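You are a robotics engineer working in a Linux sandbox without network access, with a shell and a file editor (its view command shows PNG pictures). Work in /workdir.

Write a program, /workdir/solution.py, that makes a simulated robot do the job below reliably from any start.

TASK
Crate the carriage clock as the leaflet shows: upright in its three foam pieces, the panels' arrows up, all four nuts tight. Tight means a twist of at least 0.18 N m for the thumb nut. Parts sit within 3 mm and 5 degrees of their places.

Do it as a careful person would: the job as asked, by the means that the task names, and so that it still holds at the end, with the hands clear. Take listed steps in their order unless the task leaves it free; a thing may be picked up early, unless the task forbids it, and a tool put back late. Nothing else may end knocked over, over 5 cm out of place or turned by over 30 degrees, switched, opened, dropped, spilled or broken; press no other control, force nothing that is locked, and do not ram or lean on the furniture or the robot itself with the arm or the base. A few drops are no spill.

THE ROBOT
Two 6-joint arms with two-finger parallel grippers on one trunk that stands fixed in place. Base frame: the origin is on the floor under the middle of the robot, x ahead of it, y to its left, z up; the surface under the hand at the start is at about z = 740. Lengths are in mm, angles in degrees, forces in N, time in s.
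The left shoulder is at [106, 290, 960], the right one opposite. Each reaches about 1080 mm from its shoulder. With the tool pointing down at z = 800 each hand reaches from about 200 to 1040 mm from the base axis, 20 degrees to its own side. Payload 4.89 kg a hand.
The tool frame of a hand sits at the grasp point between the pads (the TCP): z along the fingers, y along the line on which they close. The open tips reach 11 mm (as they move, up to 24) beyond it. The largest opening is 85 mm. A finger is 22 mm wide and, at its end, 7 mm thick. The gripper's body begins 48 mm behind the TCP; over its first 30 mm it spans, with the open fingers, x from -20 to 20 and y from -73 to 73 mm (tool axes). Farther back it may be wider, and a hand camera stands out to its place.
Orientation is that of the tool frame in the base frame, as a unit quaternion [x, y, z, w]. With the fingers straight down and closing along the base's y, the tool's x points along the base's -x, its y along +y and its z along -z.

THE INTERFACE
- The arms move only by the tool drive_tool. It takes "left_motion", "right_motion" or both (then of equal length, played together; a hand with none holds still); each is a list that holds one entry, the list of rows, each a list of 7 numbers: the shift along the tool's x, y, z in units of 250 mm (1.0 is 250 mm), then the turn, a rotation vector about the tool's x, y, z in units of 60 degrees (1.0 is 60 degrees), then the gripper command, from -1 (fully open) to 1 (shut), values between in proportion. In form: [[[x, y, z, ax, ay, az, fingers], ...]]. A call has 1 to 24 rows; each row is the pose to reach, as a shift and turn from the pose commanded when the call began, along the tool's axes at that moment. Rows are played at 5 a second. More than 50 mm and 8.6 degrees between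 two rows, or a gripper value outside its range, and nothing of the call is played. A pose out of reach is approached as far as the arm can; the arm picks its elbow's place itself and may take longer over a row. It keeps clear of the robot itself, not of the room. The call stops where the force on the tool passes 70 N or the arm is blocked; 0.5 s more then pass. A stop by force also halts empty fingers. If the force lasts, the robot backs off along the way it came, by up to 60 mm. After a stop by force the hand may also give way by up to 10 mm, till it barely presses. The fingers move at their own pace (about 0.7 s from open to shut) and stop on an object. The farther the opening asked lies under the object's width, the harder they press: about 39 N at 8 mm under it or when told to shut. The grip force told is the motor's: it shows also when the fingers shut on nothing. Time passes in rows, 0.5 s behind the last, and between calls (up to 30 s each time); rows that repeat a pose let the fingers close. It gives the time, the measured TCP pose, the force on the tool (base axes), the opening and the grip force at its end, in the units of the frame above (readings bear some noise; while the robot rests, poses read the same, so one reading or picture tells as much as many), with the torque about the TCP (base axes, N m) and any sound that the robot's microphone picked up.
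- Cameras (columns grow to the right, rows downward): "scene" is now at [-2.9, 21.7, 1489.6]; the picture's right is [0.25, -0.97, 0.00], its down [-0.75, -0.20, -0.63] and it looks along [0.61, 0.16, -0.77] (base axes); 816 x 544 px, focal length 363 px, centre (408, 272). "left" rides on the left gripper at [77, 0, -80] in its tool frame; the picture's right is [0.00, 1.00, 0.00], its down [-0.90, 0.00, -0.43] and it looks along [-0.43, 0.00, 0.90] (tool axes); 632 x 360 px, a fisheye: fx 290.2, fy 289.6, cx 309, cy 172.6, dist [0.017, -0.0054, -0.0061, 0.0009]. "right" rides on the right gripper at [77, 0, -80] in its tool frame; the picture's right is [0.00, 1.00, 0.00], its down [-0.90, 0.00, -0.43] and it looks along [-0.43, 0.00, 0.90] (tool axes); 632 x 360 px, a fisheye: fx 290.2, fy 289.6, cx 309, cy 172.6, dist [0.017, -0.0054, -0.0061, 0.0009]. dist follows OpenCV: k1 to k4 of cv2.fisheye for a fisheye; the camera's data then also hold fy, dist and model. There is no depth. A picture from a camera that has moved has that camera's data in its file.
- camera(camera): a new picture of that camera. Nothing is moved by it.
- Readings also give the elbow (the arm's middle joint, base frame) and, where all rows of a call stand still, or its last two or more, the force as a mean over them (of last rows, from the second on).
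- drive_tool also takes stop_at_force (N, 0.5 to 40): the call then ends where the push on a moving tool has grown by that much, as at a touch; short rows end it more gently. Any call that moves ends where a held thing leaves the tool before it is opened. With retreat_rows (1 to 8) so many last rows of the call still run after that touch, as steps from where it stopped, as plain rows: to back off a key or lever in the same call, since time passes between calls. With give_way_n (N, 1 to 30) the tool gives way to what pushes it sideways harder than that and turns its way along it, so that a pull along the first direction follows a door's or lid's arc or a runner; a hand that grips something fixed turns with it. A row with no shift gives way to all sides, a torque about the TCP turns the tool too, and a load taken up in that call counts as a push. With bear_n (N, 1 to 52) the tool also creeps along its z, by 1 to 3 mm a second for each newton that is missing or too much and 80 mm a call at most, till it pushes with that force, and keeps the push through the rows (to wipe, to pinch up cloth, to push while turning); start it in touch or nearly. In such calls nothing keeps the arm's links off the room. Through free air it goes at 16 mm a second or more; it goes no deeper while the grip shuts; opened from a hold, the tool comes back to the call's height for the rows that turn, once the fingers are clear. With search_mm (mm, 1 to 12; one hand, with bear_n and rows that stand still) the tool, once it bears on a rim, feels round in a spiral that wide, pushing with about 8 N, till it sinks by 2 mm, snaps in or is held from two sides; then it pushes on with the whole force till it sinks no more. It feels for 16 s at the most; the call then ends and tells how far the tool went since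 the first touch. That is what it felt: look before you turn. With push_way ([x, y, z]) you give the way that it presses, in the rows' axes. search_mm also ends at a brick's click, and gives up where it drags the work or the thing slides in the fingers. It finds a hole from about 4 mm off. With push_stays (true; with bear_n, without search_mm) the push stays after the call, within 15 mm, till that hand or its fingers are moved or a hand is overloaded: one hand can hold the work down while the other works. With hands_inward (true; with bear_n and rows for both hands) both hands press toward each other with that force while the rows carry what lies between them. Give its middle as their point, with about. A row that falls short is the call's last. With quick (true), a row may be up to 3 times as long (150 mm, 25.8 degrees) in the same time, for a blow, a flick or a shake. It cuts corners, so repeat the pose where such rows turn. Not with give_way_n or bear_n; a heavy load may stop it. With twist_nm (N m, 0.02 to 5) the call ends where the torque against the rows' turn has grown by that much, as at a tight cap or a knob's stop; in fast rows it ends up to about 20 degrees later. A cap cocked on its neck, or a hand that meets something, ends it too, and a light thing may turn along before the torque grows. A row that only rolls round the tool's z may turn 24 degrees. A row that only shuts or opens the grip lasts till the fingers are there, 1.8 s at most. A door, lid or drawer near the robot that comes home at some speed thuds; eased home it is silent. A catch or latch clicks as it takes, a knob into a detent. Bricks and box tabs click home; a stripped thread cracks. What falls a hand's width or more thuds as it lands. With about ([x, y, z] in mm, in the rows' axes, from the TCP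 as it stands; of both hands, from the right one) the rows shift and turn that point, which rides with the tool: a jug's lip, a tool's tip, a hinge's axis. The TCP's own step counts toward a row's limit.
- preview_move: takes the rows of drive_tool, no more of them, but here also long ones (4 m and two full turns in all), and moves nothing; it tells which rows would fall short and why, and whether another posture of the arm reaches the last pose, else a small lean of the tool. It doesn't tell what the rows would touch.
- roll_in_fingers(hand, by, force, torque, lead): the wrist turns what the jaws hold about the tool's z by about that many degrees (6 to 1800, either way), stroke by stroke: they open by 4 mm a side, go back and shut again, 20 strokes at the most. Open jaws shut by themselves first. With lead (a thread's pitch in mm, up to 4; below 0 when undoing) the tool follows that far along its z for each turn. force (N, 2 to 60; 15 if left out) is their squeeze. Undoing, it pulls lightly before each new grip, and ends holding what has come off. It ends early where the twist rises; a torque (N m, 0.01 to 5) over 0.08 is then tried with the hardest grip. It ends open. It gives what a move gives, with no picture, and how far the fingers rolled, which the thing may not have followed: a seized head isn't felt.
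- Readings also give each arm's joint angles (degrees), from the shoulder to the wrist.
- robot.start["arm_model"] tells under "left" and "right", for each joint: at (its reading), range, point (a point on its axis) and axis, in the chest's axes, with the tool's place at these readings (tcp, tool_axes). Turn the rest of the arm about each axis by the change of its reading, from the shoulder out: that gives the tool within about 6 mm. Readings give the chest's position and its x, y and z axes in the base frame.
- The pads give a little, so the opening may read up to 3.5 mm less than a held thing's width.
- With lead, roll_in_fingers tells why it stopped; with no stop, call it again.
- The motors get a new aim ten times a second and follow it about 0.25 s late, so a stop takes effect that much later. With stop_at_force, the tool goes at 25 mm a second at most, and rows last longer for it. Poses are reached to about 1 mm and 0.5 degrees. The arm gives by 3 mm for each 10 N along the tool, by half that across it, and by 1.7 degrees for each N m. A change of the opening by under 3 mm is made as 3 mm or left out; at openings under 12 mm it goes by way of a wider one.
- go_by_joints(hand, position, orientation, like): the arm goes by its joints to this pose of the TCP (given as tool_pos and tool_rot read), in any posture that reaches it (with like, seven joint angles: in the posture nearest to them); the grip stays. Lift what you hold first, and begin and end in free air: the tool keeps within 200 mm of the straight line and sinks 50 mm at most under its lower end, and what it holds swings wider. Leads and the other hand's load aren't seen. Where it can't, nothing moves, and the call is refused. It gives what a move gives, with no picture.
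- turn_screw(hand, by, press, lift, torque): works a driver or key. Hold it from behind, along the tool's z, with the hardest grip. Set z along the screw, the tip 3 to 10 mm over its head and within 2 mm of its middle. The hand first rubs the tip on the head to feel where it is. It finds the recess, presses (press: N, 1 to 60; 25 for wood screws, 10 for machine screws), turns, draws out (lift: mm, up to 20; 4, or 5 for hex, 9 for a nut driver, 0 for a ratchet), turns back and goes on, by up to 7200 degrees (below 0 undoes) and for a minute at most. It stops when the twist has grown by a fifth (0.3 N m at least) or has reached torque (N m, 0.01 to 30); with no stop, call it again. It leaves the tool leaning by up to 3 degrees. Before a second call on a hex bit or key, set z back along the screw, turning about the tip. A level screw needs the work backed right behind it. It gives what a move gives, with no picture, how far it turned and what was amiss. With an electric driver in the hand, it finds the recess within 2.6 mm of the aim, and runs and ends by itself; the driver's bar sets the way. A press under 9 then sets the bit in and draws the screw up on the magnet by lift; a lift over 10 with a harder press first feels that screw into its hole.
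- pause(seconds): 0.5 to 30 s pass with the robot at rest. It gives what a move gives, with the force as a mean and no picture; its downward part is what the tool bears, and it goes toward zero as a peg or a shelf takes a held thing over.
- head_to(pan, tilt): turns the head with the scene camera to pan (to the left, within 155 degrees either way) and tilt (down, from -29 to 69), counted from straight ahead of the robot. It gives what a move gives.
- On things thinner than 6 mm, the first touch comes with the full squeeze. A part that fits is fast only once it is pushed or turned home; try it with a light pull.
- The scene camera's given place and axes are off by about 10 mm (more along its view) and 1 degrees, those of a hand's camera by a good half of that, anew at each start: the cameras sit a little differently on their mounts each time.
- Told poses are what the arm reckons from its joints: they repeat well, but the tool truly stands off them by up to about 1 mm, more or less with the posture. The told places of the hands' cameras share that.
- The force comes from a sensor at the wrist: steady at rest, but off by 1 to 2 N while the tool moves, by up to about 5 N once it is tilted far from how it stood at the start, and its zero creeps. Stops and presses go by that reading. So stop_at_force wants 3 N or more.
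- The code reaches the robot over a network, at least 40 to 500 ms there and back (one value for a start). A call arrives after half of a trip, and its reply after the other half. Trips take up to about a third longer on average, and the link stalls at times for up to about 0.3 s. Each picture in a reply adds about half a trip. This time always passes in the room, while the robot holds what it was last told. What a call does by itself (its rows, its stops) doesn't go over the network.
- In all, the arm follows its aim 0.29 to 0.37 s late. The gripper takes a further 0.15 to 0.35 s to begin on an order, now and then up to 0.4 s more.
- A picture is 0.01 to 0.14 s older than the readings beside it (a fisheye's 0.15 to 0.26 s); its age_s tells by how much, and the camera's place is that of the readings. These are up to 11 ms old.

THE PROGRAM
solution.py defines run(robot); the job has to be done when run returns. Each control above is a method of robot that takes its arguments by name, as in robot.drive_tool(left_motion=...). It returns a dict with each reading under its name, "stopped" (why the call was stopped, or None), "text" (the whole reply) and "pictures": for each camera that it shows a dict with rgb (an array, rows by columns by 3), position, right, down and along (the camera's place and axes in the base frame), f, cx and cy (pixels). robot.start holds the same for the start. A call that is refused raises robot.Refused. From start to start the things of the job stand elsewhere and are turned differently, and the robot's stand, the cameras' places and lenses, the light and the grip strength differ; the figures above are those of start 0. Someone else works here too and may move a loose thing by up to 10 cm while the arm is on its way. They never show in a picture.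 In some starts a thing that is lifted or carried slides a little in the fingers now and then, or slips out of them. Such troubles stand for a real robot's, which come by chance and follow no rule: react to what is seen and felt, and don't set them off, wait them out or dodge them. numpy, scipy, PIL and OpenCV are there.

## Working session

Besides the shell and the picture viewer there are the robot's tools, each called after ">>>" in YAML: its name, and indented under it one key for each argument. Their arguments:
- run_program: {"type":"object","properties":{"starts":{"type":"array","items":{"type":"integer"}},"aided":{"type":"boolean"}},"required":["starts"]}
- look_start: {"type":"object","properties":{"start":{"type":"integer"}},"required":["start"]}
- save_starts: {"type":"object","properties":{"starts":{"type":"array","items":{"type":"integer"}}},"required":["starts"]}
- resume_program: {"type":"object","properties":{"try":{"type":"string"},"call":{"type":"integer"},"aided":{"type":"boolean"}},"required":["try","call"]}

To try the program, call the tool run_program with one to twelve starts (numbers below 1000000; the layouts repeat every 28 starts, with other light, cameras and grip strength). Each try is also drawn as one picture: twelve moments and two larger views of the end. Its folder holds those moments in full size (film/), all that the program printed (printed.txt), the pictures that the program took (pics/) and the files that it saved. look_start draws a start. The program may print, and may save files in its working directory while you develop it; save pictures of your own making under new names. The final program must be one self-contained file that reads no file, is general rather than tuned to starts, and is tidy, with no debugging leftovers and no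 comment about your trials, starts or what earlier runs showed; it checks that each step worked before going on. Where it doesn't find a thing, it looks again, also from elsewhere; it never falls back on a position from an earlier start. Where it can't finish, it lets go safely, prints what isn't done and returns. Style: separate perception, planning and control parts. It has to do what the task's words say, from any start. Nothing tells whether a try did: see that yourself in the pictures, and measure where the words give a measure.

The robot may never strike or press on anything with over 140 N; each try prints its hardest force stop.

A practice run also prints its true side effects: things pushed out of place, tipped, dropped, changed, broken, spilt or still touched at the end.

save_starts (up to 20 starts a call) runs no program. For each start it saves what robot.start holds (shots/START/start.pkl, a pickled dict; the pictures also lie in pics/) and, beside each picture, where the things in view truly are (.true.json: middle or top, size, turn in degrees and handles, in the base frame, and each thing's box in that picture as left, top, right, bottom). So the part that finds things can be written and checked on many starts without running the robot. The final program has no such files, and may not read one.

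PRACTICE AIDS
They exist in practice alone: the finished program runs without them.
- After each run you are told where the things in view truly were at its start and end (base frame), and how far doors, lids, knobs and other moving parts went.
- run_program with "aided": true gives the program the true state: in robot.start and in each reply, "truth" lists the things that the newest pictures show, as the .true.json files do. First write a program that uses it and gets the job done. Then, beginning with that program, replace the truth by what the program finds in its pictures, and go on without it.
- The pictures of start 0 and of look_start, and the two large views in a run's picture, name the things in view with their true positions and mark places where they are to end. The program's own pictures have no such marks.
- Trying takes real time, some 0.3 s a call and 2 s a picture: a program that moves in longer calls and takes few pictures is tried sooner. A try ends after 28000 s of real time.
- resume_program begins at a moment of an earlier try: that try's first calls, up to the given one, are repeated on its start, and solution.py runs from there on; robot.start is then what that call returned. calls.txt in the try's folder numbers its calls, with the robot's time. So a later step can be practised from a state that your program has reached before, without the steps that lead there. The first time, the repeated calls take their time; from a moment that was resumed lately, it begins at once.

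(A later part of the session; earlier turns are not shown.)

View /tmp/m0.png

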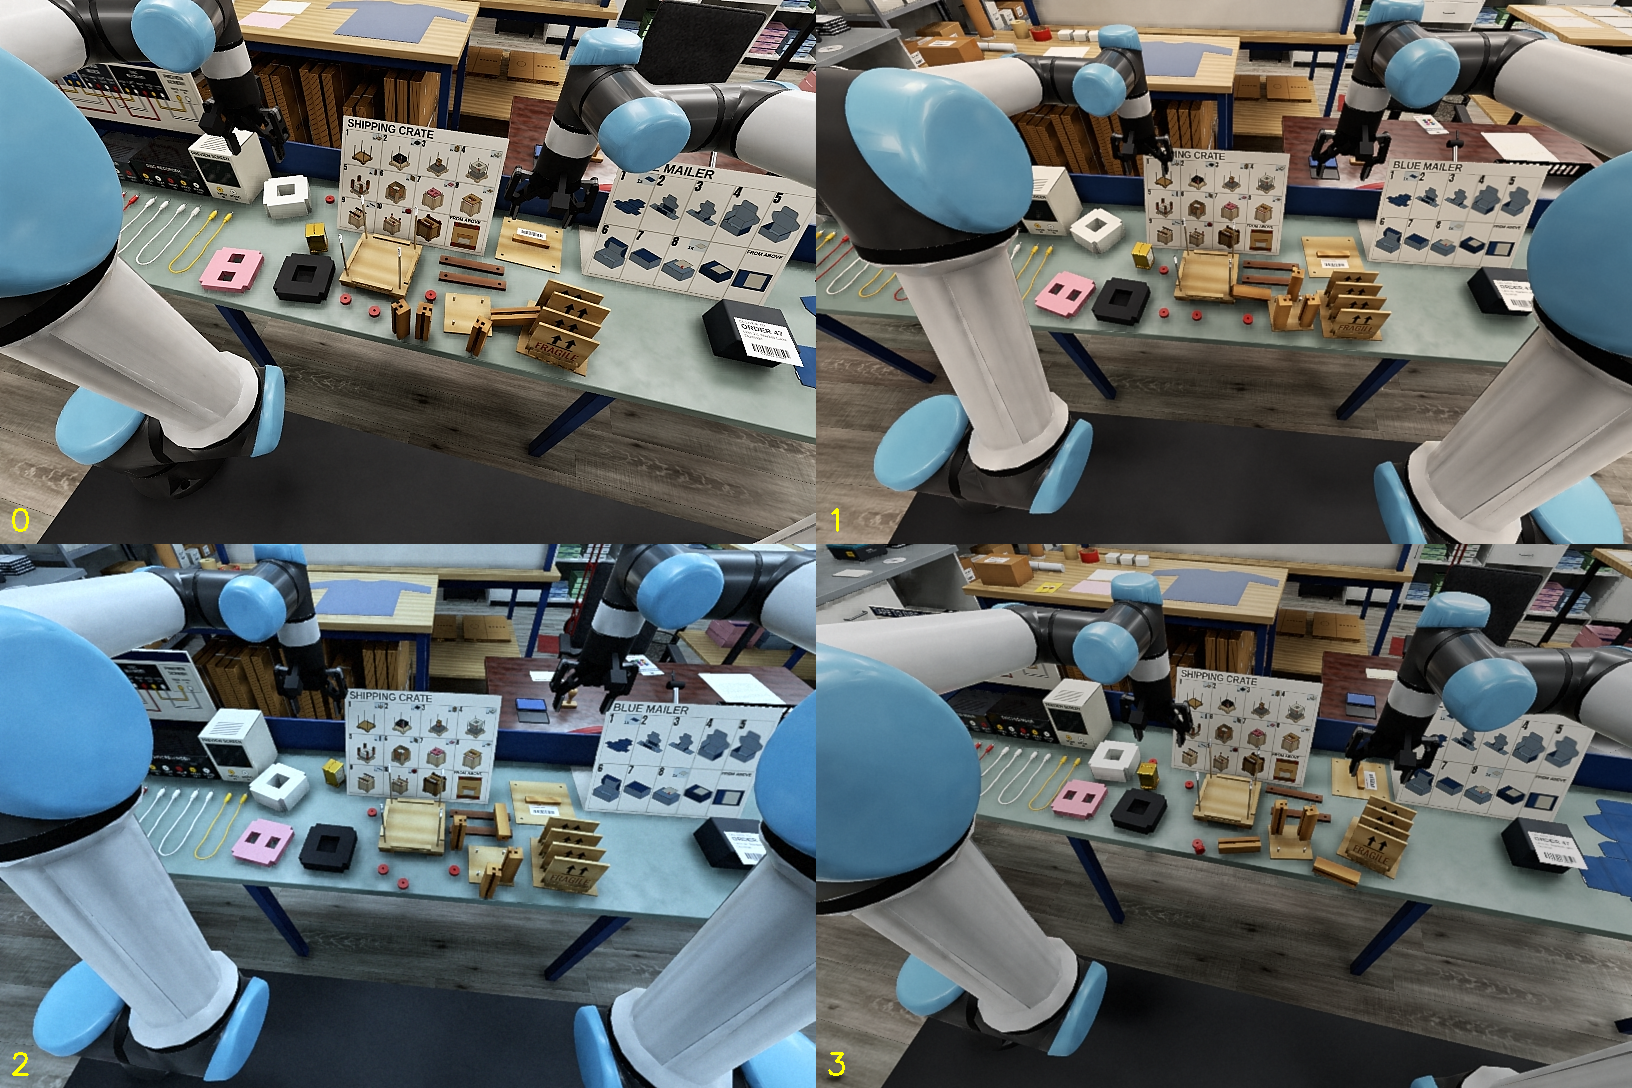

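View /tmp/m4.png

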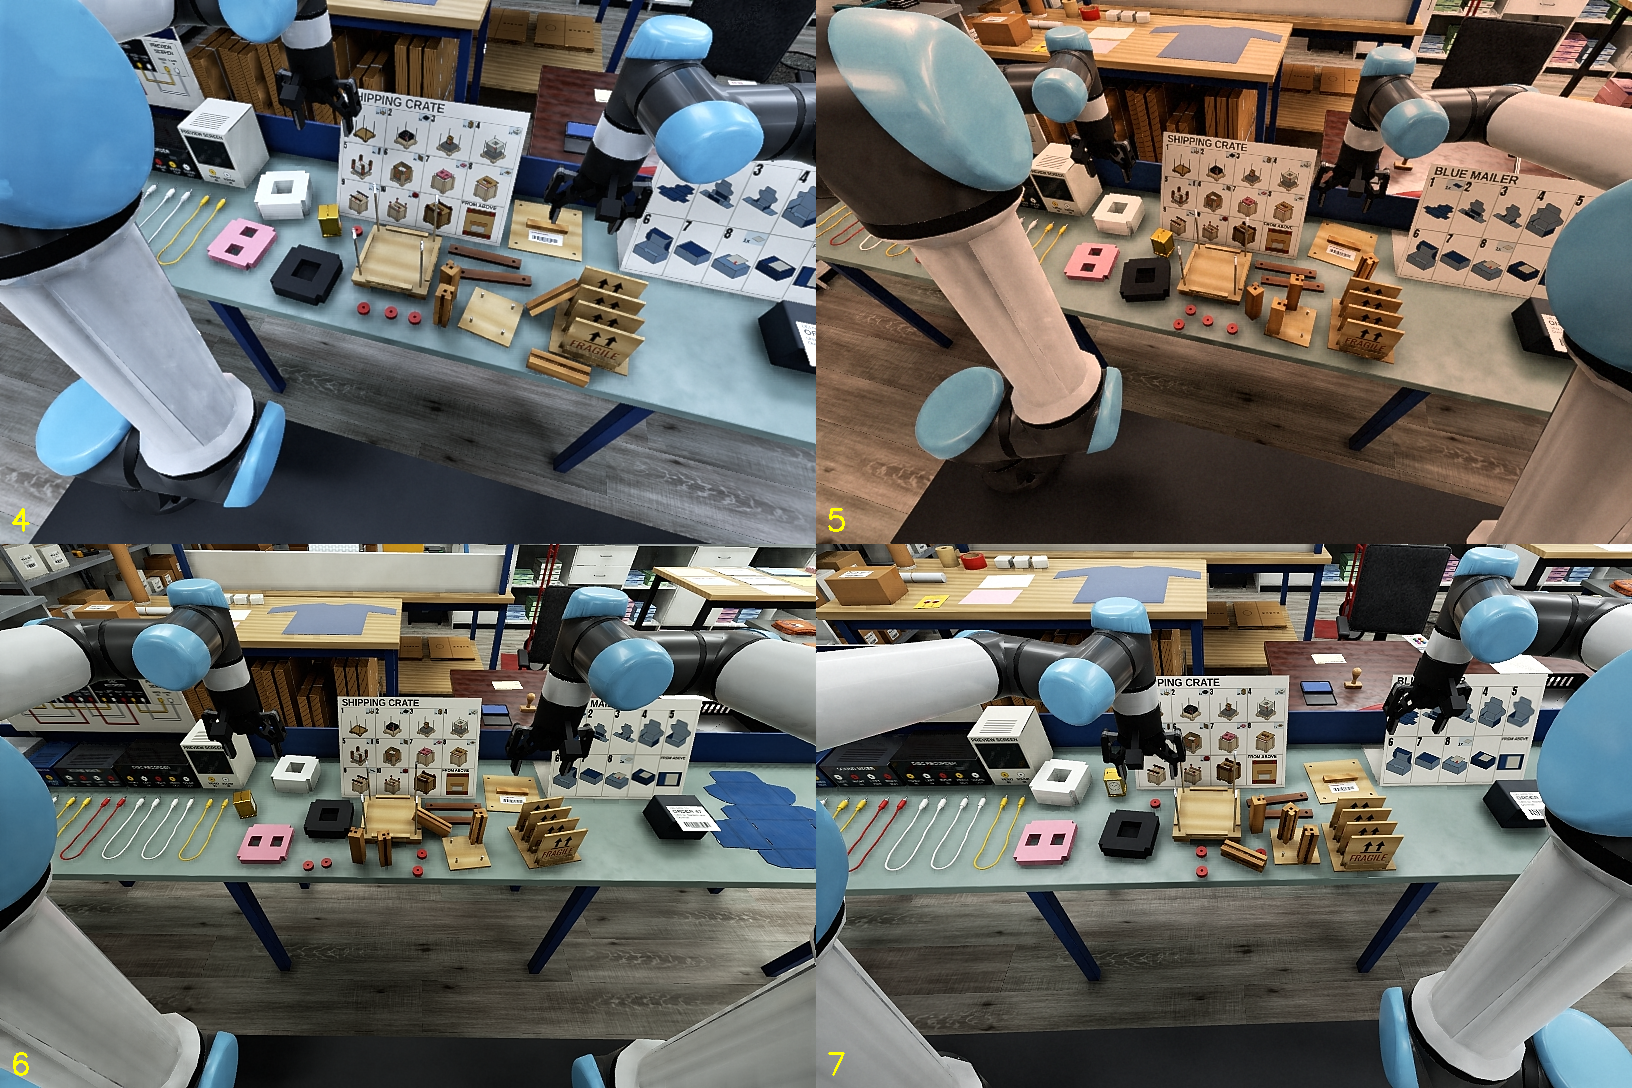

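```bash
cd /workdir; cat > /tmp/sum.py <<'E'
import json,pickle
for s in range(28):
    T={}
    for c in ['scene','left','right']:
        for t in json.load(open(f'shots/{s}/pics/000_{c}.true.json'))['things']:
            T[(t['name'],tuple(t['centre']))]=t
    st=pickle.load(open(f'shots/{s}/start.pkl','rb'))
    def f(t): return '(%d,%d,%d y%d%s)'%(*t['centre'],t['yaw'],' T%d'%t['tilt'] if t['tilt'] else '')
    out={}
    for k in sorted(T):
        out.setdefault(k[0].split()[-1],[]).append(f(T[k]))
    if s>=8: print(s,' '.join(k+':'+''.join(v) for k,v in out.items()), [k for k in st if 'head' in k])
E
python3 /tmp/sum.py
python3 -c "
import cv2,numpy as np,json
for k in range(8,28,10):
    ims=[]
    for s in range(k,k+10):
        im=cv2.imread(f'shots/{s}/pics/000_scene.png')
        B=np.array([t['box'] for t in json.load(open(f'shots/{s}/pics/000_scene.true.json'))['things']])
        x0,y0=B[:,:2].min(0)-15;x1,y1=B[:,2:].max(0)+25
        c=im[max(y0,0):y1,max(x0,0):x1]; c=cv2.resize(c,(900,380),interpolation=cv2.INTER_CUBIC)
        cv2.putText(c,str(s),(10,370),0,1,(0,255,255),2); ims.append(c)
    cv2.imwrite(f'/tmp/m{k}.png',np.vstack([np.hstack(ims[i:i+2]) for i in range(0,10,2)]))
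"
```

```text
8 clock:(691,430,778 y81) bar:(592,-185,746 y-86)(639,-241,746 y-90) post:(399,-275,795 y-177)(466,-262,803 y-94)(586,-324,755 y46 T90)(619,-142,764 y112 T99) base:(567,6,826 y-87) top:(773,-361,750 y-104) collar:(673,319,767 y-176) cradle:(498,221,757 y122) pad:(500,410,750 y79) panel:(438,-387,800 y-109)(476,-400,800 y-109)(513,-412,800 y-109)(551,-425,800 y-109) ['head pan, tilt']
9 clock:(633,288,778 y122) bar:(591,-93,746 y-88)(638,-90,746 y-90) post:(404,-51,795 y153)(500,-29,795 y106)(503,-121,803 y-50)(639,-220,795 y-9) base:(575,95,826 y-90) top:(761,-280,750 y-3) collar:(772,497,767 y70) cradle:(499,301,757 y-168) pad:(495,519,750 y176) panel:(450,-319,800 y-85)(489,-316,800 y-85)(529,-313,800 y-85)(569,-310,800 y-85) ['head pan, tilt']
10 clock:(576,341,778 y-85) bar:(534,-49,746 y-92)(588,-40,746 y-90) post:(350,-96,795 y-89)(388,57,755 y146 T90)(437,22,770 y-174 T74)(464,-118,803 y91) base:(525,146,826 y-90) top:(687,-229,750 y-88) collar:(728,520,767 y-148) cradle:(460,337,757 y-89) pad:(518,535,750 y-111) panel:(382,-241,800 y-92)(422,-243,800 y-92)(462,-244,800 y-92)(502,-246,800 y-92) []
11 clock:(664,187,778 y-13) bar:(630,-140,746 y-90)(688,-140,746 y-90) post:(477,5,795 y-157)(491,-194,803 y0)(559,-194,803 y90)(599,-69,777 y-90 T65) base:(625,45,826 y-90) top:(756,-322,750 y-90) collar:(781,405,767 y-8) cradle:(518,238,757 y-91) pad:(499,431,750 y117) panel:(495,-319,800 y-92)(535,-320,800 y-92)(575,-321,800 y-92)(615,-323,800 y-92) ['head pan, tilt']
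12 clock:(668,267,778 y160) bar:(612,-151,746 y-90)(688,-140,746 y-90) post:(471,-136,803 y-86)(476,-203,803 y4)(535,-75,795 y-72)(544,-199,803 y94) base:(625,45,826 y-90) top:(743,-315,750 y-90) collar:(775,464,767 y-5) cradle:(550,251,757 y-93) pad:(552,413,750 y-98) panel:(496,-352,800 y-88)(536,-350,800 y-88)(576,-349,800 y-88)(616,-348,800 y-88) ['head pan, tilt']
13 clock:(713,336,778 y122) bar:(692,-49,746 y-86)(738,-40,746 y-90) post:(557,-33,803 y-90)(625,-102,803 y90)(625,-34,803 y180)(720,-180,795 y-103) base:(675,145,826 y-90) top:(870,-200,750 y-165) collar:(863,481,767 y162) cradle:(568,329,757 y112) pad:(594,527,750 y-6) panel:(547,-226,800 y-93)(587,-228,800 y-93)(627,-230,800 y-93)(667,-231,800 y-93) ['head pan, tilt']
14 clock:(913,432,778 y-1) bar:(733,-95,746 y-85)(788,-90,746 y-90) post:(555,-59,795 y-176)(610,18,763 y-12 T87)(667,-226,769 y82 T75)(785,-284,795 y-86) base:(725,95,826 y-90) top:(915,-239,750 y-172) collar:(792,466,767 y-6) cradle:(640,300,757 y-90) pad:(630,481,750 y-85) panel:(592,-311,800 y-98)(628,-322,800 y-98 T4)(671,-323,800 y-98)(711,-327,800 y-98) ['head pan, tilt']
15 clock:(659,209,778 y-162) bar:(624,-169,746 y-93)(699,-142,746 y-90) post:(462,-63,795 y161)(507,-278,797 y84 T20)(564,-230,803 y86)(569,-162,803 y176) base:(625,45,826 y-90) top:(750,-331,750 y-93) collar:(762,384,767 y13) cradle:(533,266,757 y-87) pad:(552,454,750 y-163) panel:(468,-364,800 y-91)(507,-369,801 y-91 T2)(548,-366,800 y-91)(588,-366,800 y-91) ['head pan, tilt']
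16 clock:(679,212,778 y83) bar:(622,-206,746 y-92)(675,-208,746 y-95) post:(491,-43,795 y124)(512,-307,795 y-141 T33)(557,-123,795 y99)(559,-269,803 y81) base:(625,-5,826 y-90) top:(815,-359,750 y-88) collar:(747,370,767 y-41) cradle:(551,200,757 y-102) pad:(569,410,750 y-89) panel:(489,-395,800 y-91)(533,-396,800 y-91 T5)(569,-397,800 y-91)(609,-398,800 y-91) ['head pan, tilt']
17 clock:(712,242,778 y89) bar:(688,-152,746 y-88)(737,-138,746 y-91) post:(555,-191,803 y150)(613,-74,795 y12)(626,-171,803 y15)(718,-301,795 y3) base:(673,65,826 y-95) top:(864,-318,750 y96) collar:(798,464,767 y-177) cradle:(588,260,757 y-101) pad:(607,417,750 y-86) panel:(527,-345,800 y-96)(567,-349,800 y-96)(607,-353,800 y-96)(647,-357,800 y-96) ['head pan, tilt']
18 clock:(679,235,778 y114) bar:(641,-95,746 y-85)(688,-90,746 y-90) post:(504,-87,803 y19)(563,-101,803 y155)(577,-39,795 y97)(831,-145,795 y-1) base:(625,95,826 y-90) top:(764,-270,750 y-89) collar:(723,390,767 y5) cradle:(559,306,757 y-89) pad:(558,516,750 y170) panel:(478,-318,800 y-91)(518,-319,800 y-91)(558,-319,800 y-91)(598,-320,800 y-91) []
19 clock:(714,394,778 y-25) bar:(696,-86,746 y-90)(738,-40,746 y-90) post:(531,-149,803 y35)(551,-73,803 y-97)(584,-160,803 y18)(634,-6,755 y-8 T90) base:(675,145,826 y-90) top:(883,-196,750 y-168) collar:(836,509,767 y97) cradle:(591,367,757 y-90) pad:(607,543,750 y-69) panel:(599,-294,800 y-83)(639,-289,800 y-83)(679,-284,800 y-83)(718,-279,800 y-83) ['head pan, tilt']
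20 clock:(668,350,778 y55) bar:(625,-96,746 y-94)(688,-90,746 y-90) post:(483,-125,803 y-148)(484,-18,795 y66)(500,-170,803 y19)(566,-126,803 y144) base:(625,95,826 y-90) top:(739,-286,750 y-89) collar:(670,507,767 y14) cradle:(550,320,757 y3) pad:(506,473,750 y-94) panel:(489,-301,800 y-96)(529,-305,800 y-96)(569,-310,800 y-96)(609,-314,800 y-96) ['head pan, tilt']
21 clock:(599,222,778 y164) bar:(580,-140,746 y-90)(632,-283,746 y85) post:(408,-141,795 y-7)(427,-88,795 y122)(495,-219,803 y-138)(512,-77,785 y-83 T52) base:(575,46,826 y-90) top:(765,-323,750 y96) collar:(738,416,767 y45) cradle:(490,250,757 y-90) pad:(505,437,750 y-24) panel:(438,-332,800 y-100)(477,-339,800 y-100)(517,-346,800 y-100)(556,-353,800 y-100) ['head pan, tilt']
22 clock:(643,309,778 y-134) bar:(530,-140,746 y-90)(575,-139,746 y-88) post:(363,-41,795 y-175)(389,-108,803 y-85)(451,-235,795 y-48)(649,-204,795 y103) base:(529,60,826 y-92) top:(638,-335,750 y-86) collar:(612,465,767 y87) cradle:(445,267,757 y-106) pad:(440,458,750 y-37) panel:(364,-360,800 y-92)(404,-361,800 y-92)(444,-362,800 y-92)(484,-363,800 y-92) ['head pan, tilt']
23 clock:(650,406,778 y98) bar:(537,-49,746 y-89)(588,-40,746 y-90) post:(363,-154,795 y176)(394,78,755 y177 T90)(442,-43,803 y-8)(542,-151,760 y88 T90) base:(525,145,826 y-90) top:(713,-201,750 y83) collar:(654,543,767 y-29) cradle:(495,341,757 y-83) pad:(436,497,750 y-173) panel:(435,-258,800 y-92)(475,-260,800 y-92)(515,-261,800 y-92)(559,-267,800 y-92 T5) ['head pan, tilt']
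24 clock:(635,201,778 y-85) bar:(585,-203,746 y-88)(638,-190,746 y-90) post:(399,-269,795 y90)(476,-263,803 y15)(528,-185,803 y176)(534,-269,803 y-56) base:(577,0,826 y-87) top:(739,-377,750 y-87) collar:(711,341,767 y-143) cradle:(486,184,757 y-97) pad:(532,382,750 y10) panel:(416,-419,800 y-91)(456,-419,800 y-91)(496,-419,800 y-91)(536,-420,800 y-91) ['head pan, tilt']
25 clock:(605,346,778 y47) bar:(585,-35,746 y-93)(638,-69,746 y-91) post:(398,-75,795 y-171)(472,9,803 y-161)(537,-123,795 y-171)(561,38,777 y166 T71) base:(569,173,826 y-95) top:(759,-213,750 y-92) collar:(711,547,767 y-136) cradle:(476,346,757 y-92) pad:(515,538,750 y153) panel:(442,-237,800 y-91)(482,-238,800 y-91)(522,-239,800 y-91)(562,-239,800 y-91) ['head pan, tilt']
26 clock:(642,336,778 y171) bar:(580,-40,746 y-90)(635,-83,746 y-94) post:(439,119,795 y-39)(460,-28,803 y-10)(510,-94,803 y89)(591,6,767 y-17 T90) base:(575,145,826 y-90) top:(764,-203,750 y-98) collar:(721,518,767 y-128) cradle:(498,355,757 y-86) pad:(497,517,750 y-106) panel:(449,-218,800 y-92)(489,-219,800 y-92)(529,-220,800 y-92)(569,-222,800 y-92) ['head pan, tilt']
27 clock:(583,334,778 y92) bar:(537,8,746 y-94)(591,-7,746 y-90) post:(350,-30,795 y-97)(405,63,795 y-67)(472,-48,803 y90)(581,-162,795 y64) base:(525,195,826 y-90) top:(727,-161,750 y109) collar:(702,556,767 y139) cradle:(444,383,757 y-97) pad:(417,600,750 y56) panel:(364,-215,800 y-92)(404,-217,800 y-92)(444,-218,800 y-92)(484,-220,800 y-92) ['head pan, tilt']Traceback (most recent call last):
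  File "<string>", line 7, in <module>
    B=np.array([t['box'] for t in json.load(open(f'shots/{s}/pics/000_scene.true.json'))['things']])
                ~^^^^^^^
KeyError: 'box'
```

View /tmp/m8.png

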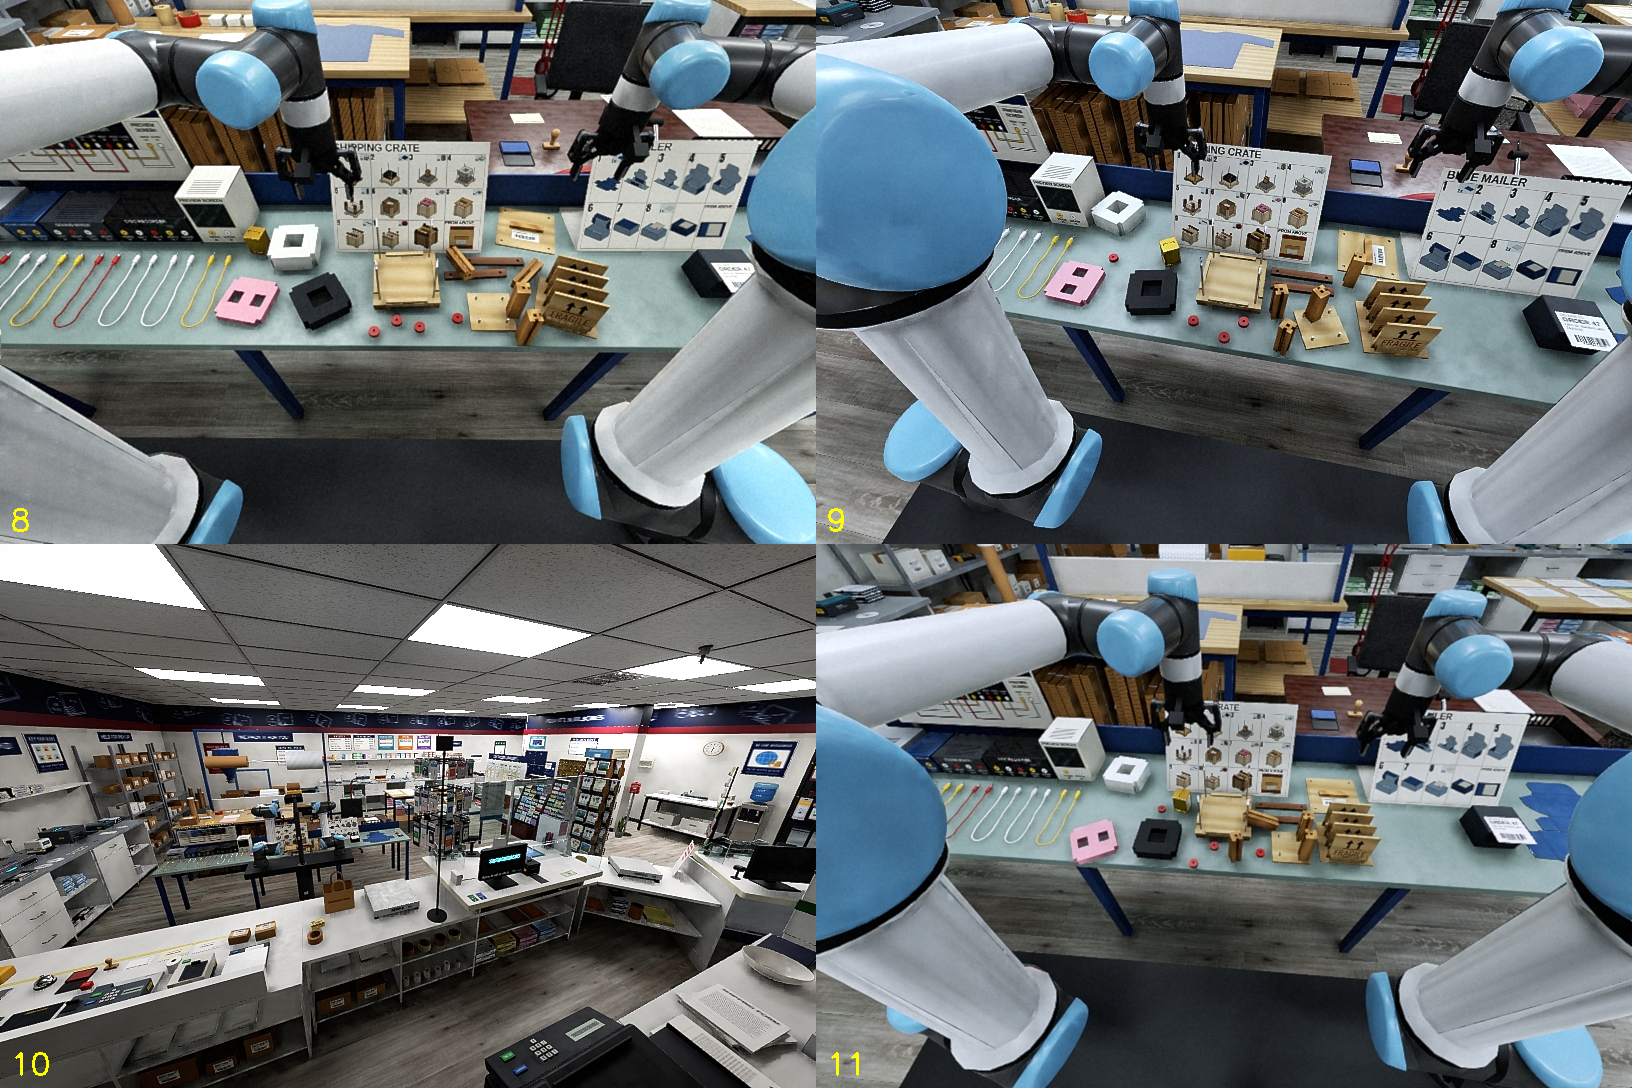

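View /tmp/m18.png

```text
The path /tmp/m18.png does not exist. Please provide a valid path.
```

```bash
cd /workdir; python3 -c "
import cv2,numpy as np,json
L=[s for s in range(12,28) if s!=18]
for k,part in enumerate([L[:8],L[8:]+[8]]):
    ims=[]
    for s in part:
        im=cv2.imread(f'shots/{s}/pics/000_scene.png')
        B=np.array([t['box'] for t in json.load(open(f'shots/{s}/pics/000_scene.true.json'))['things'] if 'box' in t])
        x0,y0=B[:,:2].min(0)-15;x1,y1=B[:,2:].max(0)+25
        c=im[max(y0,0):y1,max(x0,0):x1]; c=cv2.resize(c,(900,400),interpolation=cv2.INTER_CUBIC)
        cv2.putText(c,str(s),(10,390),0,1,(0,255,255),2); ims.append(c)
    cv2.imwrite(f'/tmp/n{k}.png',np.vstack([np.hstack(ims[i:i+2]) for i in range(0,8,2)]))
"; cat shots/18/pics/000_scene.json shots/10/pics/000_scene.json; for s in 1 2 3 10 18; do echo; cat shots/$s/pics/000_left.json; echo; cat shots/$s/pics/000_right.json; done
```

```text
{"position": [-1144.4, 2061.3, 2290.9], "right": [-0.902, -0.4317, 0.0], "down": [-0.1416, 0.2958, -0.9447], "along": [0.4079, -0.8521, -0.3279], "f": 668.5, "cx": 408.0, "cy": 272.0, "age_s": 0.033}{"position": [-2860.8, -163.5, 2126.3], "right": [-0.3469, -0.9379, 0.0], "down": [-0.2816, 0.1041, -0.9539], "along": [0.8947, -0.3309, -0.3002], "f": 256.5, "cx": 408.0, "cy": 272.0, "age_s": 0.037}
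{"position": [616.4, 258.0, 1102.3], "right": [0.0007, 1.0, 0.0], "down": [0.9024, -0.0007, 0.4309], "along": [0.4309, -0.0003, -0.9024], "f": 290.2, "cx": 309.0, "cy": 172.6, "fy": 289.6, "dist": [0.017, -0.0054, -0.0061, 0.0009], "model": "fisheye", "age_s": 0.168}
{"position": [546.4, -205.3, 1163.7], "right": [0.0008, 1.0, -0.0004], "down": [0.9027, -0.0005, 0.4304], "along": [0.4304, -0.0007, -0.9027], "f": 290.2, "cx": 309.0, "cy": 172.6, "fy": 289.6, "dist": [0.017, -0.0054, -0.0061, 0.0009], "model": "fisheye", "age_s": 0.236}
{"position": [562.7, 268.2, 1145.6], "right": [-0.0033, 1.0, -0.0002], "down": [0.9026, 0.003, 0.4305], "along": [0.4305, 0.0012, -0.9026], "f": 290.2, "cx": 309.0, "cy": 172.6, "fy": 289.6, "dist": [0.017, -0.0054, -0.0061, 0.0009], "model": "fisheye", "age_s": 0.235}
{"position": [571.4, -290.6, 1174.6], "right": [-0.0029, 1.0, -0.0009], "down": [0.9029, 0.0029, 0.4299], "along": [0.4299, 0.0004, -0.9029], "f": 290.2, "cx": 309.0, "cy": 172.6, "fy": 289.6, "dist": [0.017, -0.0054, -0.0061, 0.0009], "model": "fisheye", "age_s": 0.189}
{"position": [486.4, 278.4, 1117.5], "right": [-0.002, 1.0, -0.0011], "down": [0.9027, 0.0022, 0.4303], "along": [0.4303, -0.0002, -0.9027], "f": 290.2, "cx": 309.0, "cy": 172.6, "fy": 289.6, "dist": [0.017, -0.0054, -0.0061, 0.0009], "model": "fisheye", "age_s": 0.19}
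{"position": [455.9, -171.1, 1132.7], "right": [-0.0016, 1.0, 0.0013], "down": [0.9024, 0.0009, 0.4307], "along": [0.4307, 0.0019, -0.9024], "f": 290.2, "cx": 309.0, "cy": 172.6, "fy": 289.6, "dist": [0.017, -0.0054, -0.0061, 0.0009], "model": "fisheye", "age_s": 0.177}
{"position": [544.3, 258.9, 1170.4], "right": [-0.0002, 1.0, 0.0007], "down": [0.9027, -0.0001, 0.4302], "along": [0.4302, 0.0008, -0.9027], "f": 290.2, "cx": 309.0, "cy": 172.6, "fy": 289.6, "dist": [0.017, -0.0054, -0.0061, 0.0009], "model": "fisheye", "age_s": 0.166}
{"position": [562.7, -189.3, 1109.4], "right": [-0.0008, 1.0, -0.0], "down": [0.9028, 0.0007, 0.4299], "along": [0.4299, 0.0004, -0.9028], "f": 290.2, "cx": 309.0, "cy": 172.6, "fy": 289.6, "dist": [0.017, -0.0054, -0.0061, 0.0009], "model": "fisheye", "age_s": 0.22}
{"position": [628.1, 380.0, 1088.6], "right": [-0.0002, 1.0, -0.0006], "down": [0.9029, 0.0004, 0.4299], "along": [0.4299, -0.0004, -0.9029], "f": 290.2, "cx": 309.0, "cy": 172.6, "fy": 289.6, "dist": [0.017, -0.0054, -0.0061, 0.0009], "model": "fisheye", "age_s": 0.219}
{"position": [441.8, -212.8, 1153.6], "right": [0.0065, 1.0, 0.0048], "down": [0.9033, -0.0079, 0.4289], "along": [0.429, 0.0015, -0.9034], "f": 290.2, "cx": 309.0, "cy": 172.6, "fy": 289.6, "dist": [0.017, -0.0054, -0.0061, 0.0009], "model": "fisheye", "age_s": 0.18}
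```

View /tmp/n0.png

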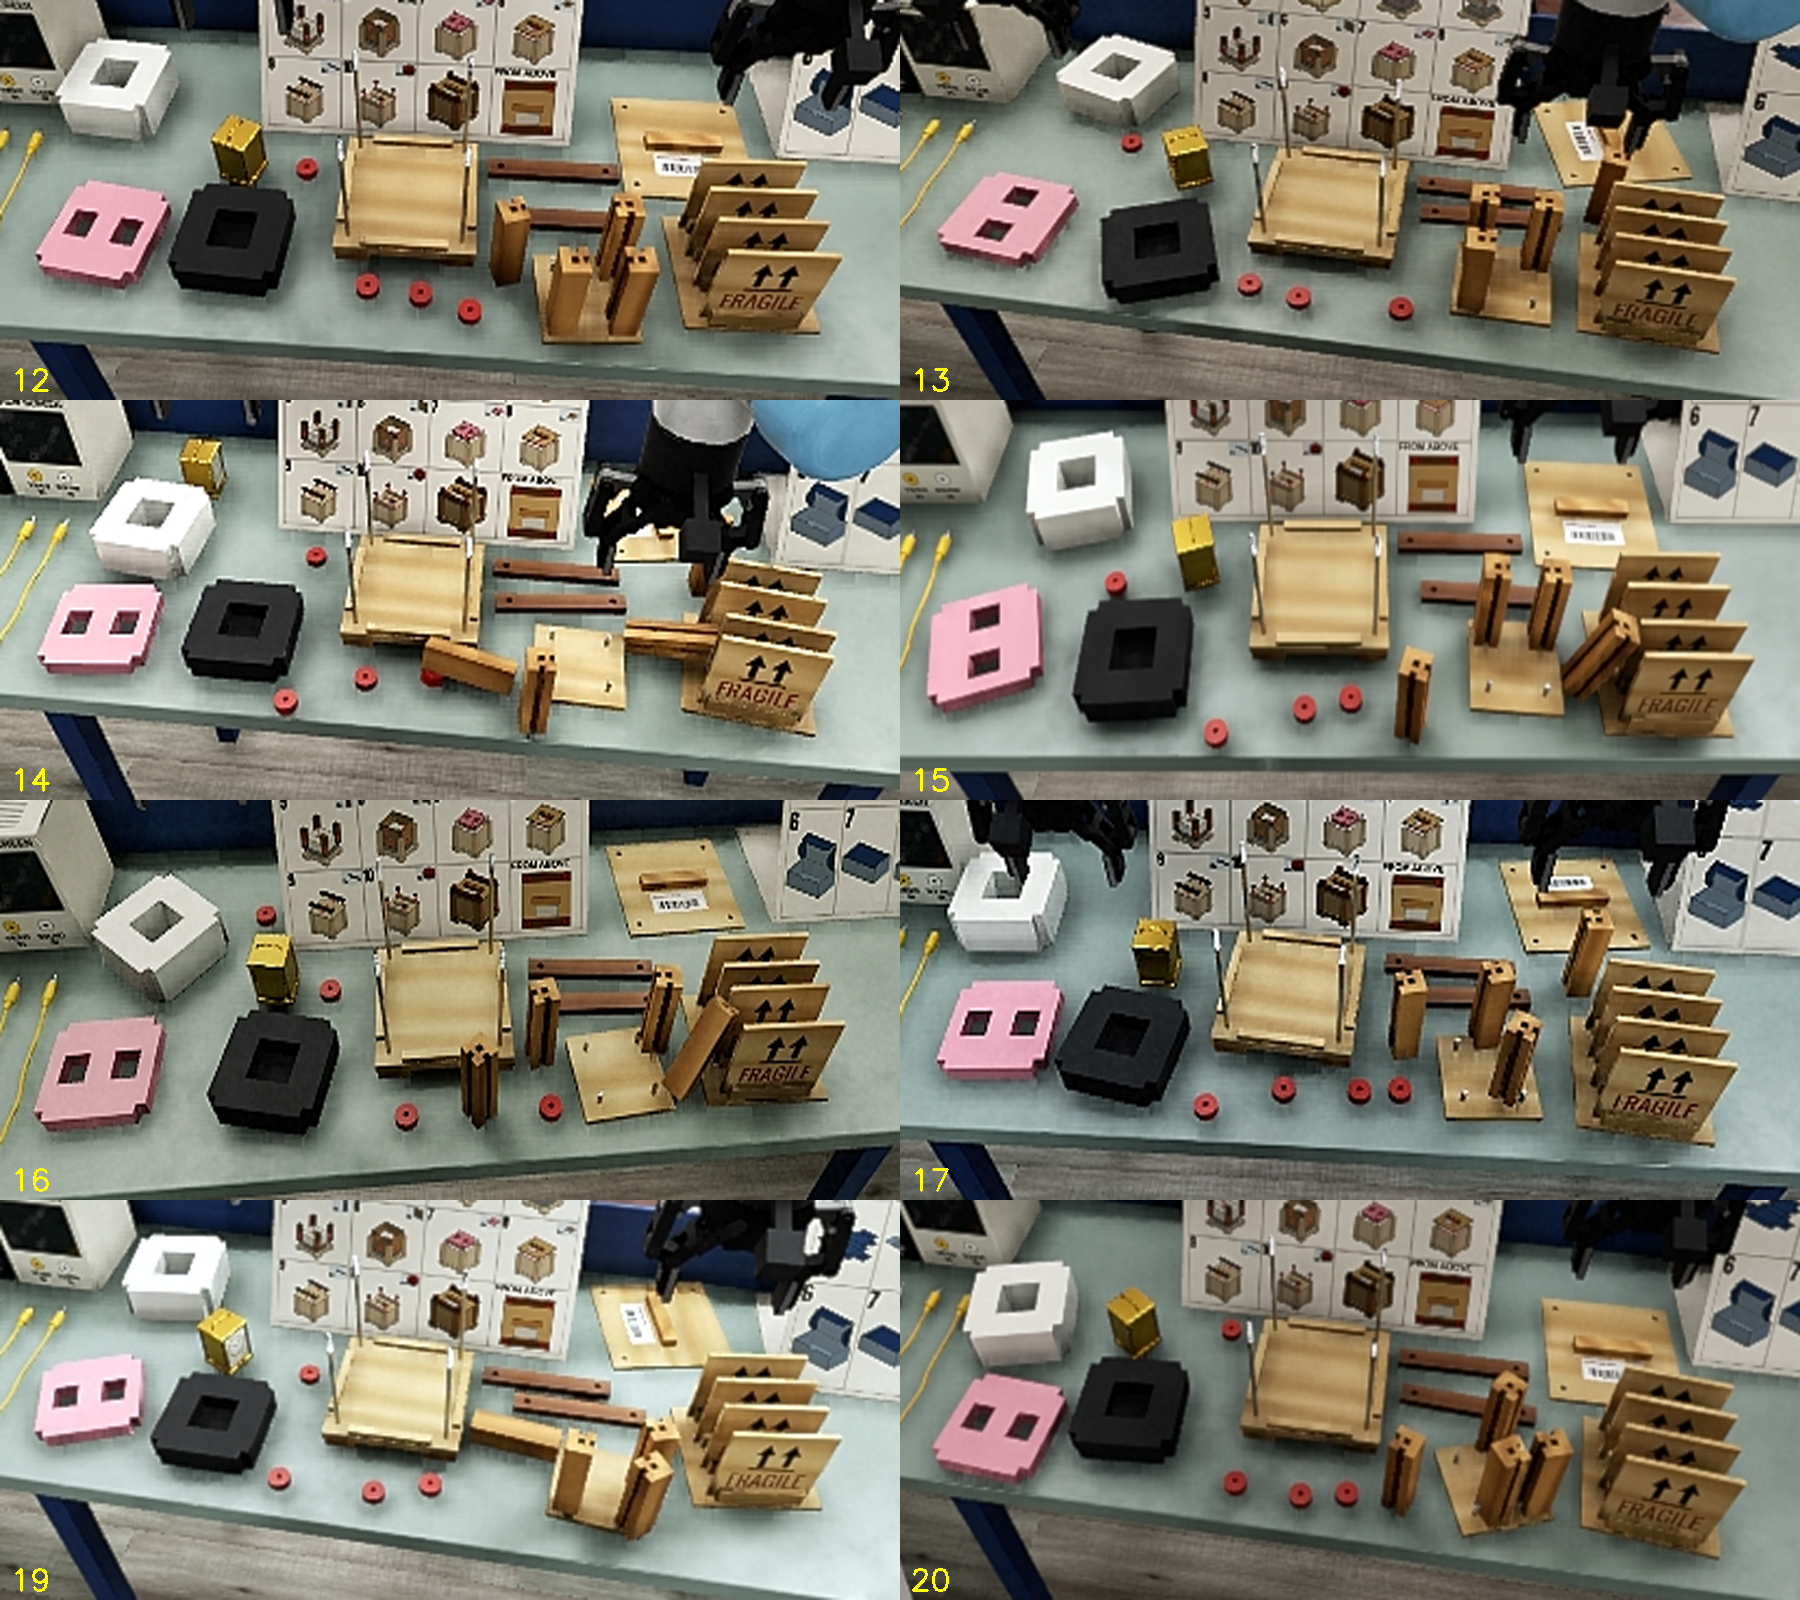

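View /tmp/n1.png

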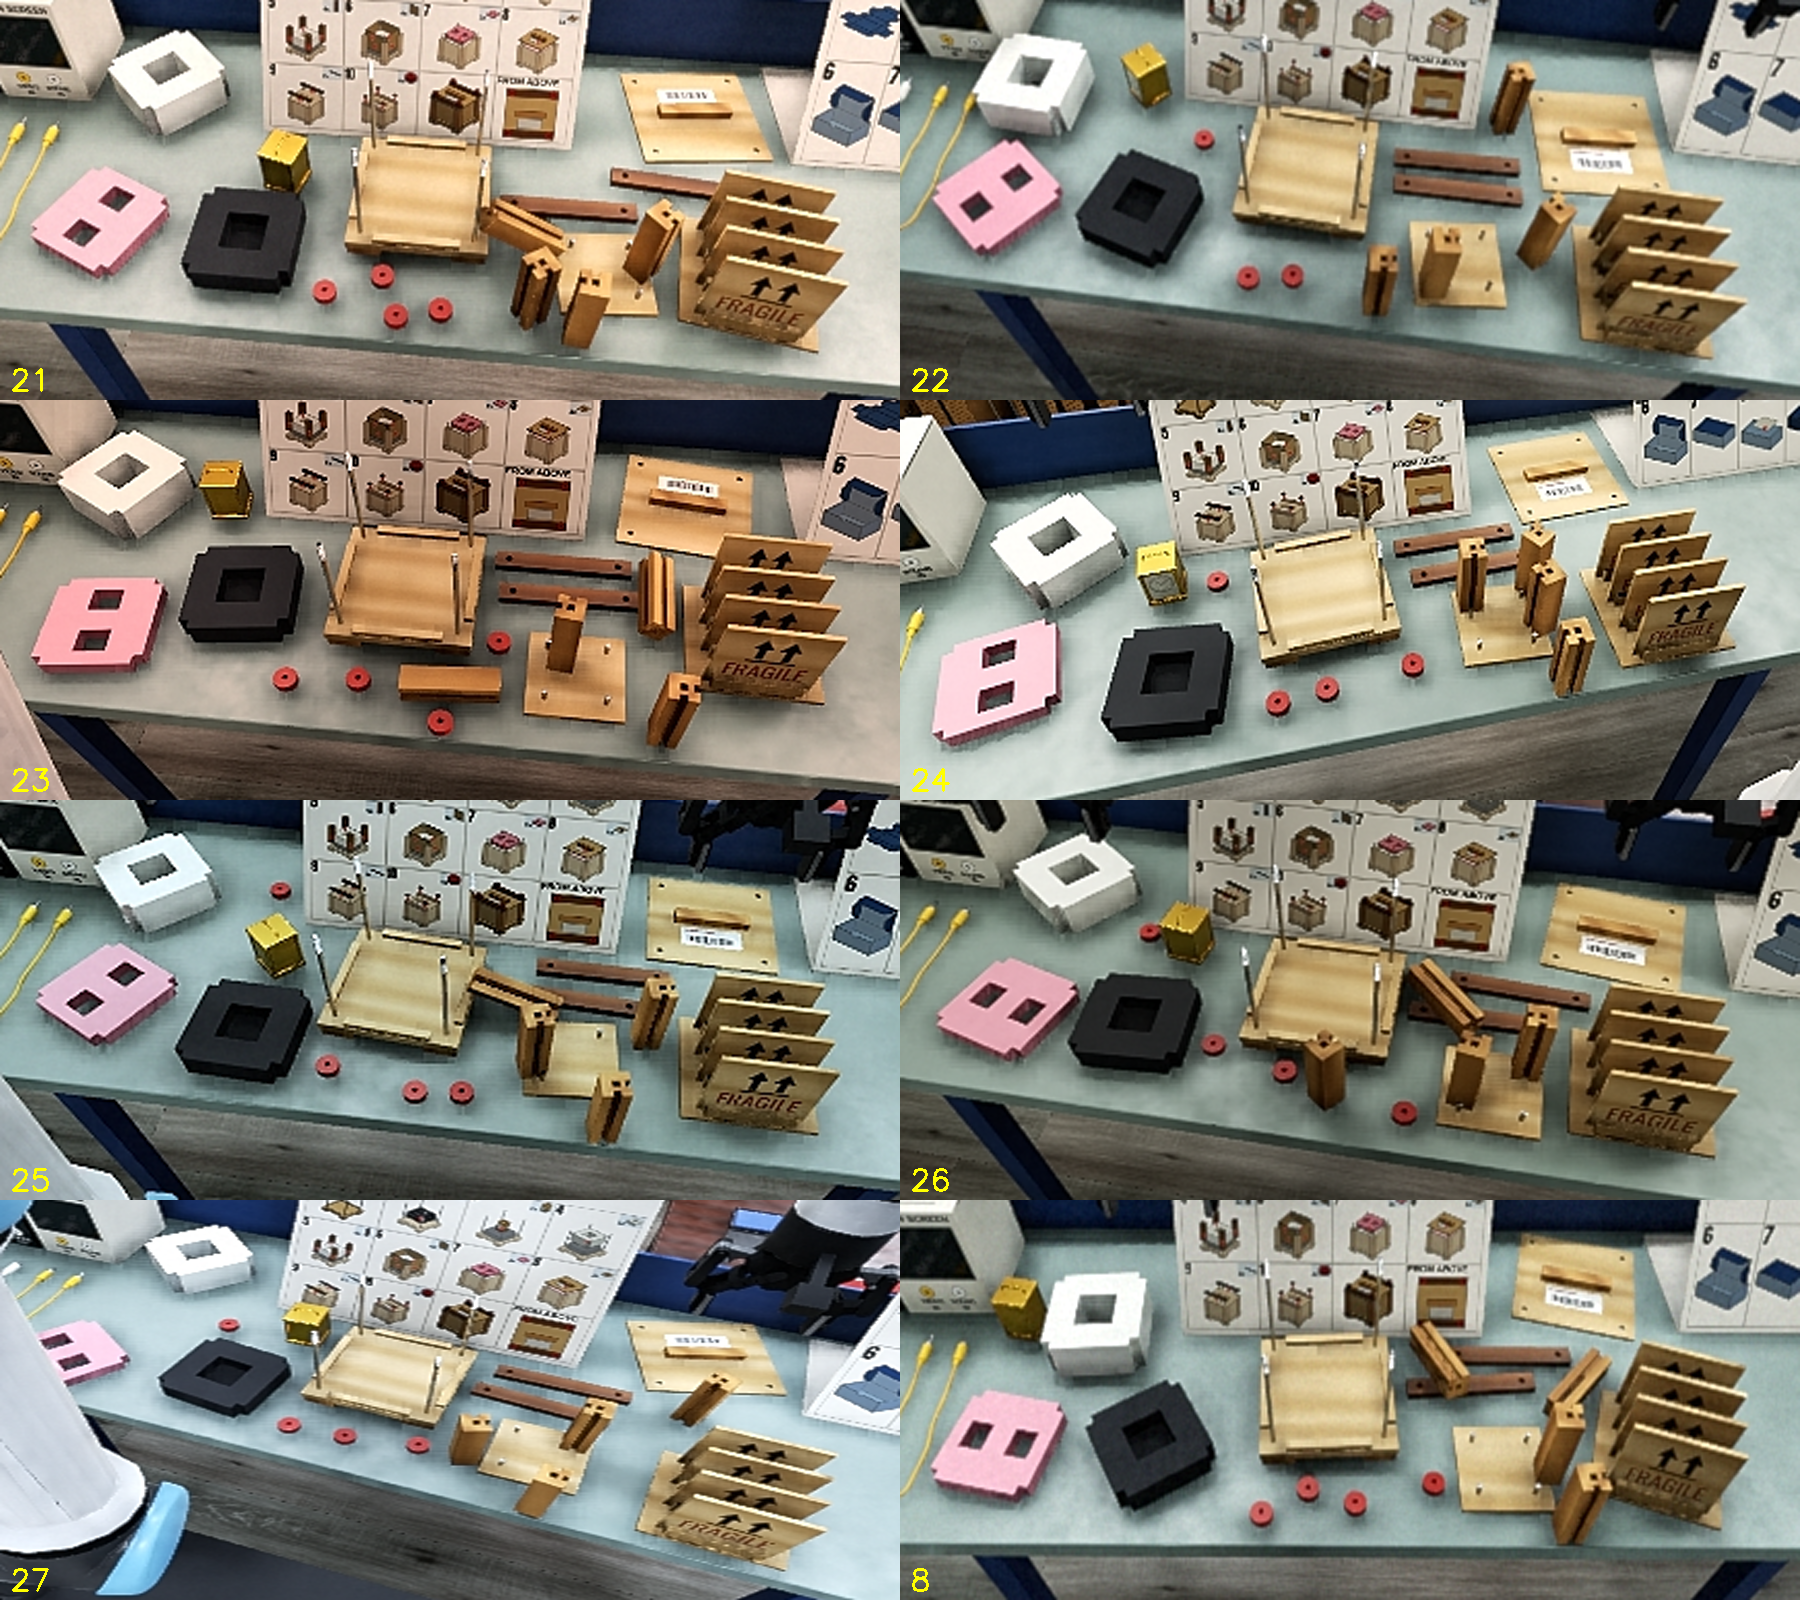

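```bash
mkdir -p /workdir/dev && cd /workdir && cat > dev/ex.py <<'E'
import numpy as np, pickle, time
from scipy.spatial.transform import Rotation as Rot
def pose(p,R):
    T=np.eye(4);T[:3,:3]=R;T[:3,3]=p;return T
def Rz(a): return Rot.from_euler('z',a,degrees=True).as_matrix()
def Ry(a): return Rot.from_euler('y',a,degrees=True).as_matrix()
def Rx(a): return Rot.from_euler('x',a,degrees=True).as_matrix()
DOWN=np.diag([-1.,1,-1])
CAM=np.array([77,0,-80.]); 
class X:
    def __init__(s,robot):
        s.r=robot; s.last=robot.start; s.g={'left':-1,'right':-1}; s.n=0; s.log=[]
    def T(s,h): return pose(s.last[h+'_tool_pos'],Rot.from_quat(s.last[h+'_tool_rot']).as_matrix())
    def go(s,h,T,g=None,step=45,astep=8,hold=0,**kw):
        if g is not None: s.g[h]=g
        for it in range(8):
            A=s.T(h); D=np.linalg.inv(A)@T
            rv=Rot.from_matrix(D[:3,:3]).as_rotvec(degrees=True); d=D[:3,3]
            n=int(max(1,np.ceil(np.linalg.norm(d)/step),np.ceil(np.linalg.norm(rv)/astep)))
            rows=[[*(d*k/n/250),*(rv*k/n/60),s.g[h]] for k in range(1,min(n,24-hold)+1)]
            rows+=[rows[-1]]*hold
            s.last=s.r.drive_tool(**{h+'_motion':[[list(map(float,x)) for x in rows]]},**kw)
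            if n<=24-hold or s.last['stopped']: break
        e=np.linalg.inv(T)@s.T(h)
        print('go',h,np.round(T[:3,3],1),'err',np.round(s.T(h)[:3,3]-T[:3,3],2),np.round(Rot.from_matrix(e[:3,:3]).as_rotvec(degrees=True),2),'F',s.last[h+'_force'],'w',s.last[h+'_grip_width'],s.last['stopped'],'t',s.last['t'])
        return s.last
    def snap(s,h,name):
        r=s.r.camera(camera=h); s.last={**s.last,**r}
        p=r['pictures'][h]
        s.log.append(dict(name=name,hand=h,pic=p,T=s.T(h),truth=r.get('truth'),w=s.last[h+'_grip_width']))
        return p
    def look(s,h,name,target,dist,yaw=0,pitch=0):
        """pitch: camera axis angle from straight down, toward heading yaw"""
        R=Rz(yaw)@Ry(-(pitch-25.5))@DOWN
        al=R@np.array([-0.43,0,0.903])
        c=np.array(target,float)-al*dist
        s.go(h,pose(c-R@CAM,R),hold=1)
        return s.snap(h,name)
    def save(s,f='log.pkl'): pickle.dump(s.log,open(f,'wb'))
E
cat dev/ex.py > solution.py; cat >> solution.py <<'E'
def run(robot):
    x=X(robot)
    print(robot.start.get('truth'))
    t0=time.time()
    r=x.go('left',pose([450,500,1080],DOWN)); print(r['text']); print(r.keys(), r['pictures'].keys(), time.time()-t0)
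    t0=time.time(); r=robot.camera(camera='left'); print(r['text']); print(r.keys(), time.time()-t0)
    x.go('right',pose([500,0,1080],DOWN))
    x.look('right','leaf',[780,110,880],330,0,60)
    for i,(yy,zz) in enumerate([(220,900),(50,900),(50,820)]):
        x.look('right','leaf%d'%i,[790,yy,zz],200,0,50)
    x.go('right',pose([500,0,1080],DOWN))
    x.look('right','base_top',[577,220,770],330,0,0)
    x.look('right','base_s',[577,220,770],280,60,40)
    x.go('right',pose([500,0,1080],DOWN))
    x.look('right','posts',[408,100,850],160,0,0)
    x.look('right','posts2',[408,100,810],220,60,45)
    x.go('right',pose([500,0,1080],DOWN))
    x.look('right','rack',[484,-220,800],220,0,0)
    x.look('right','rack2',[484,-220,780],250,90,50)
    x.go('right',pose([600,-100,1080],DOWN))
    x.look('right','top',[763,-153,750],200,0,10)
    x.look('right','bars',[615,-10,750],180,0,10)
    x.go('right',pose([500,-200,1080],DOWN))
    x.look('left','cradle',[486,394,770],180,0,10)
    x.look('left','pad',[468,590,760],180,0,10)
    x.look('left','clock',[607,412,790],180,0,20)
    x.look('left','clock2',[607,412,780],200,-60,55)
    x.go('left',pose([600,500,1050],DOWN))
    x.look('left','collar',[750,567,790],200,0,10)
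    x.go('left',pose([450,300,1050],DOWN))
    x.look('left','nut',[440,260,745],140,0,20)
    x.look('left','baseL',[560,220,770],230,0,40)
    x.save()
E
```

```text
(no output)
```

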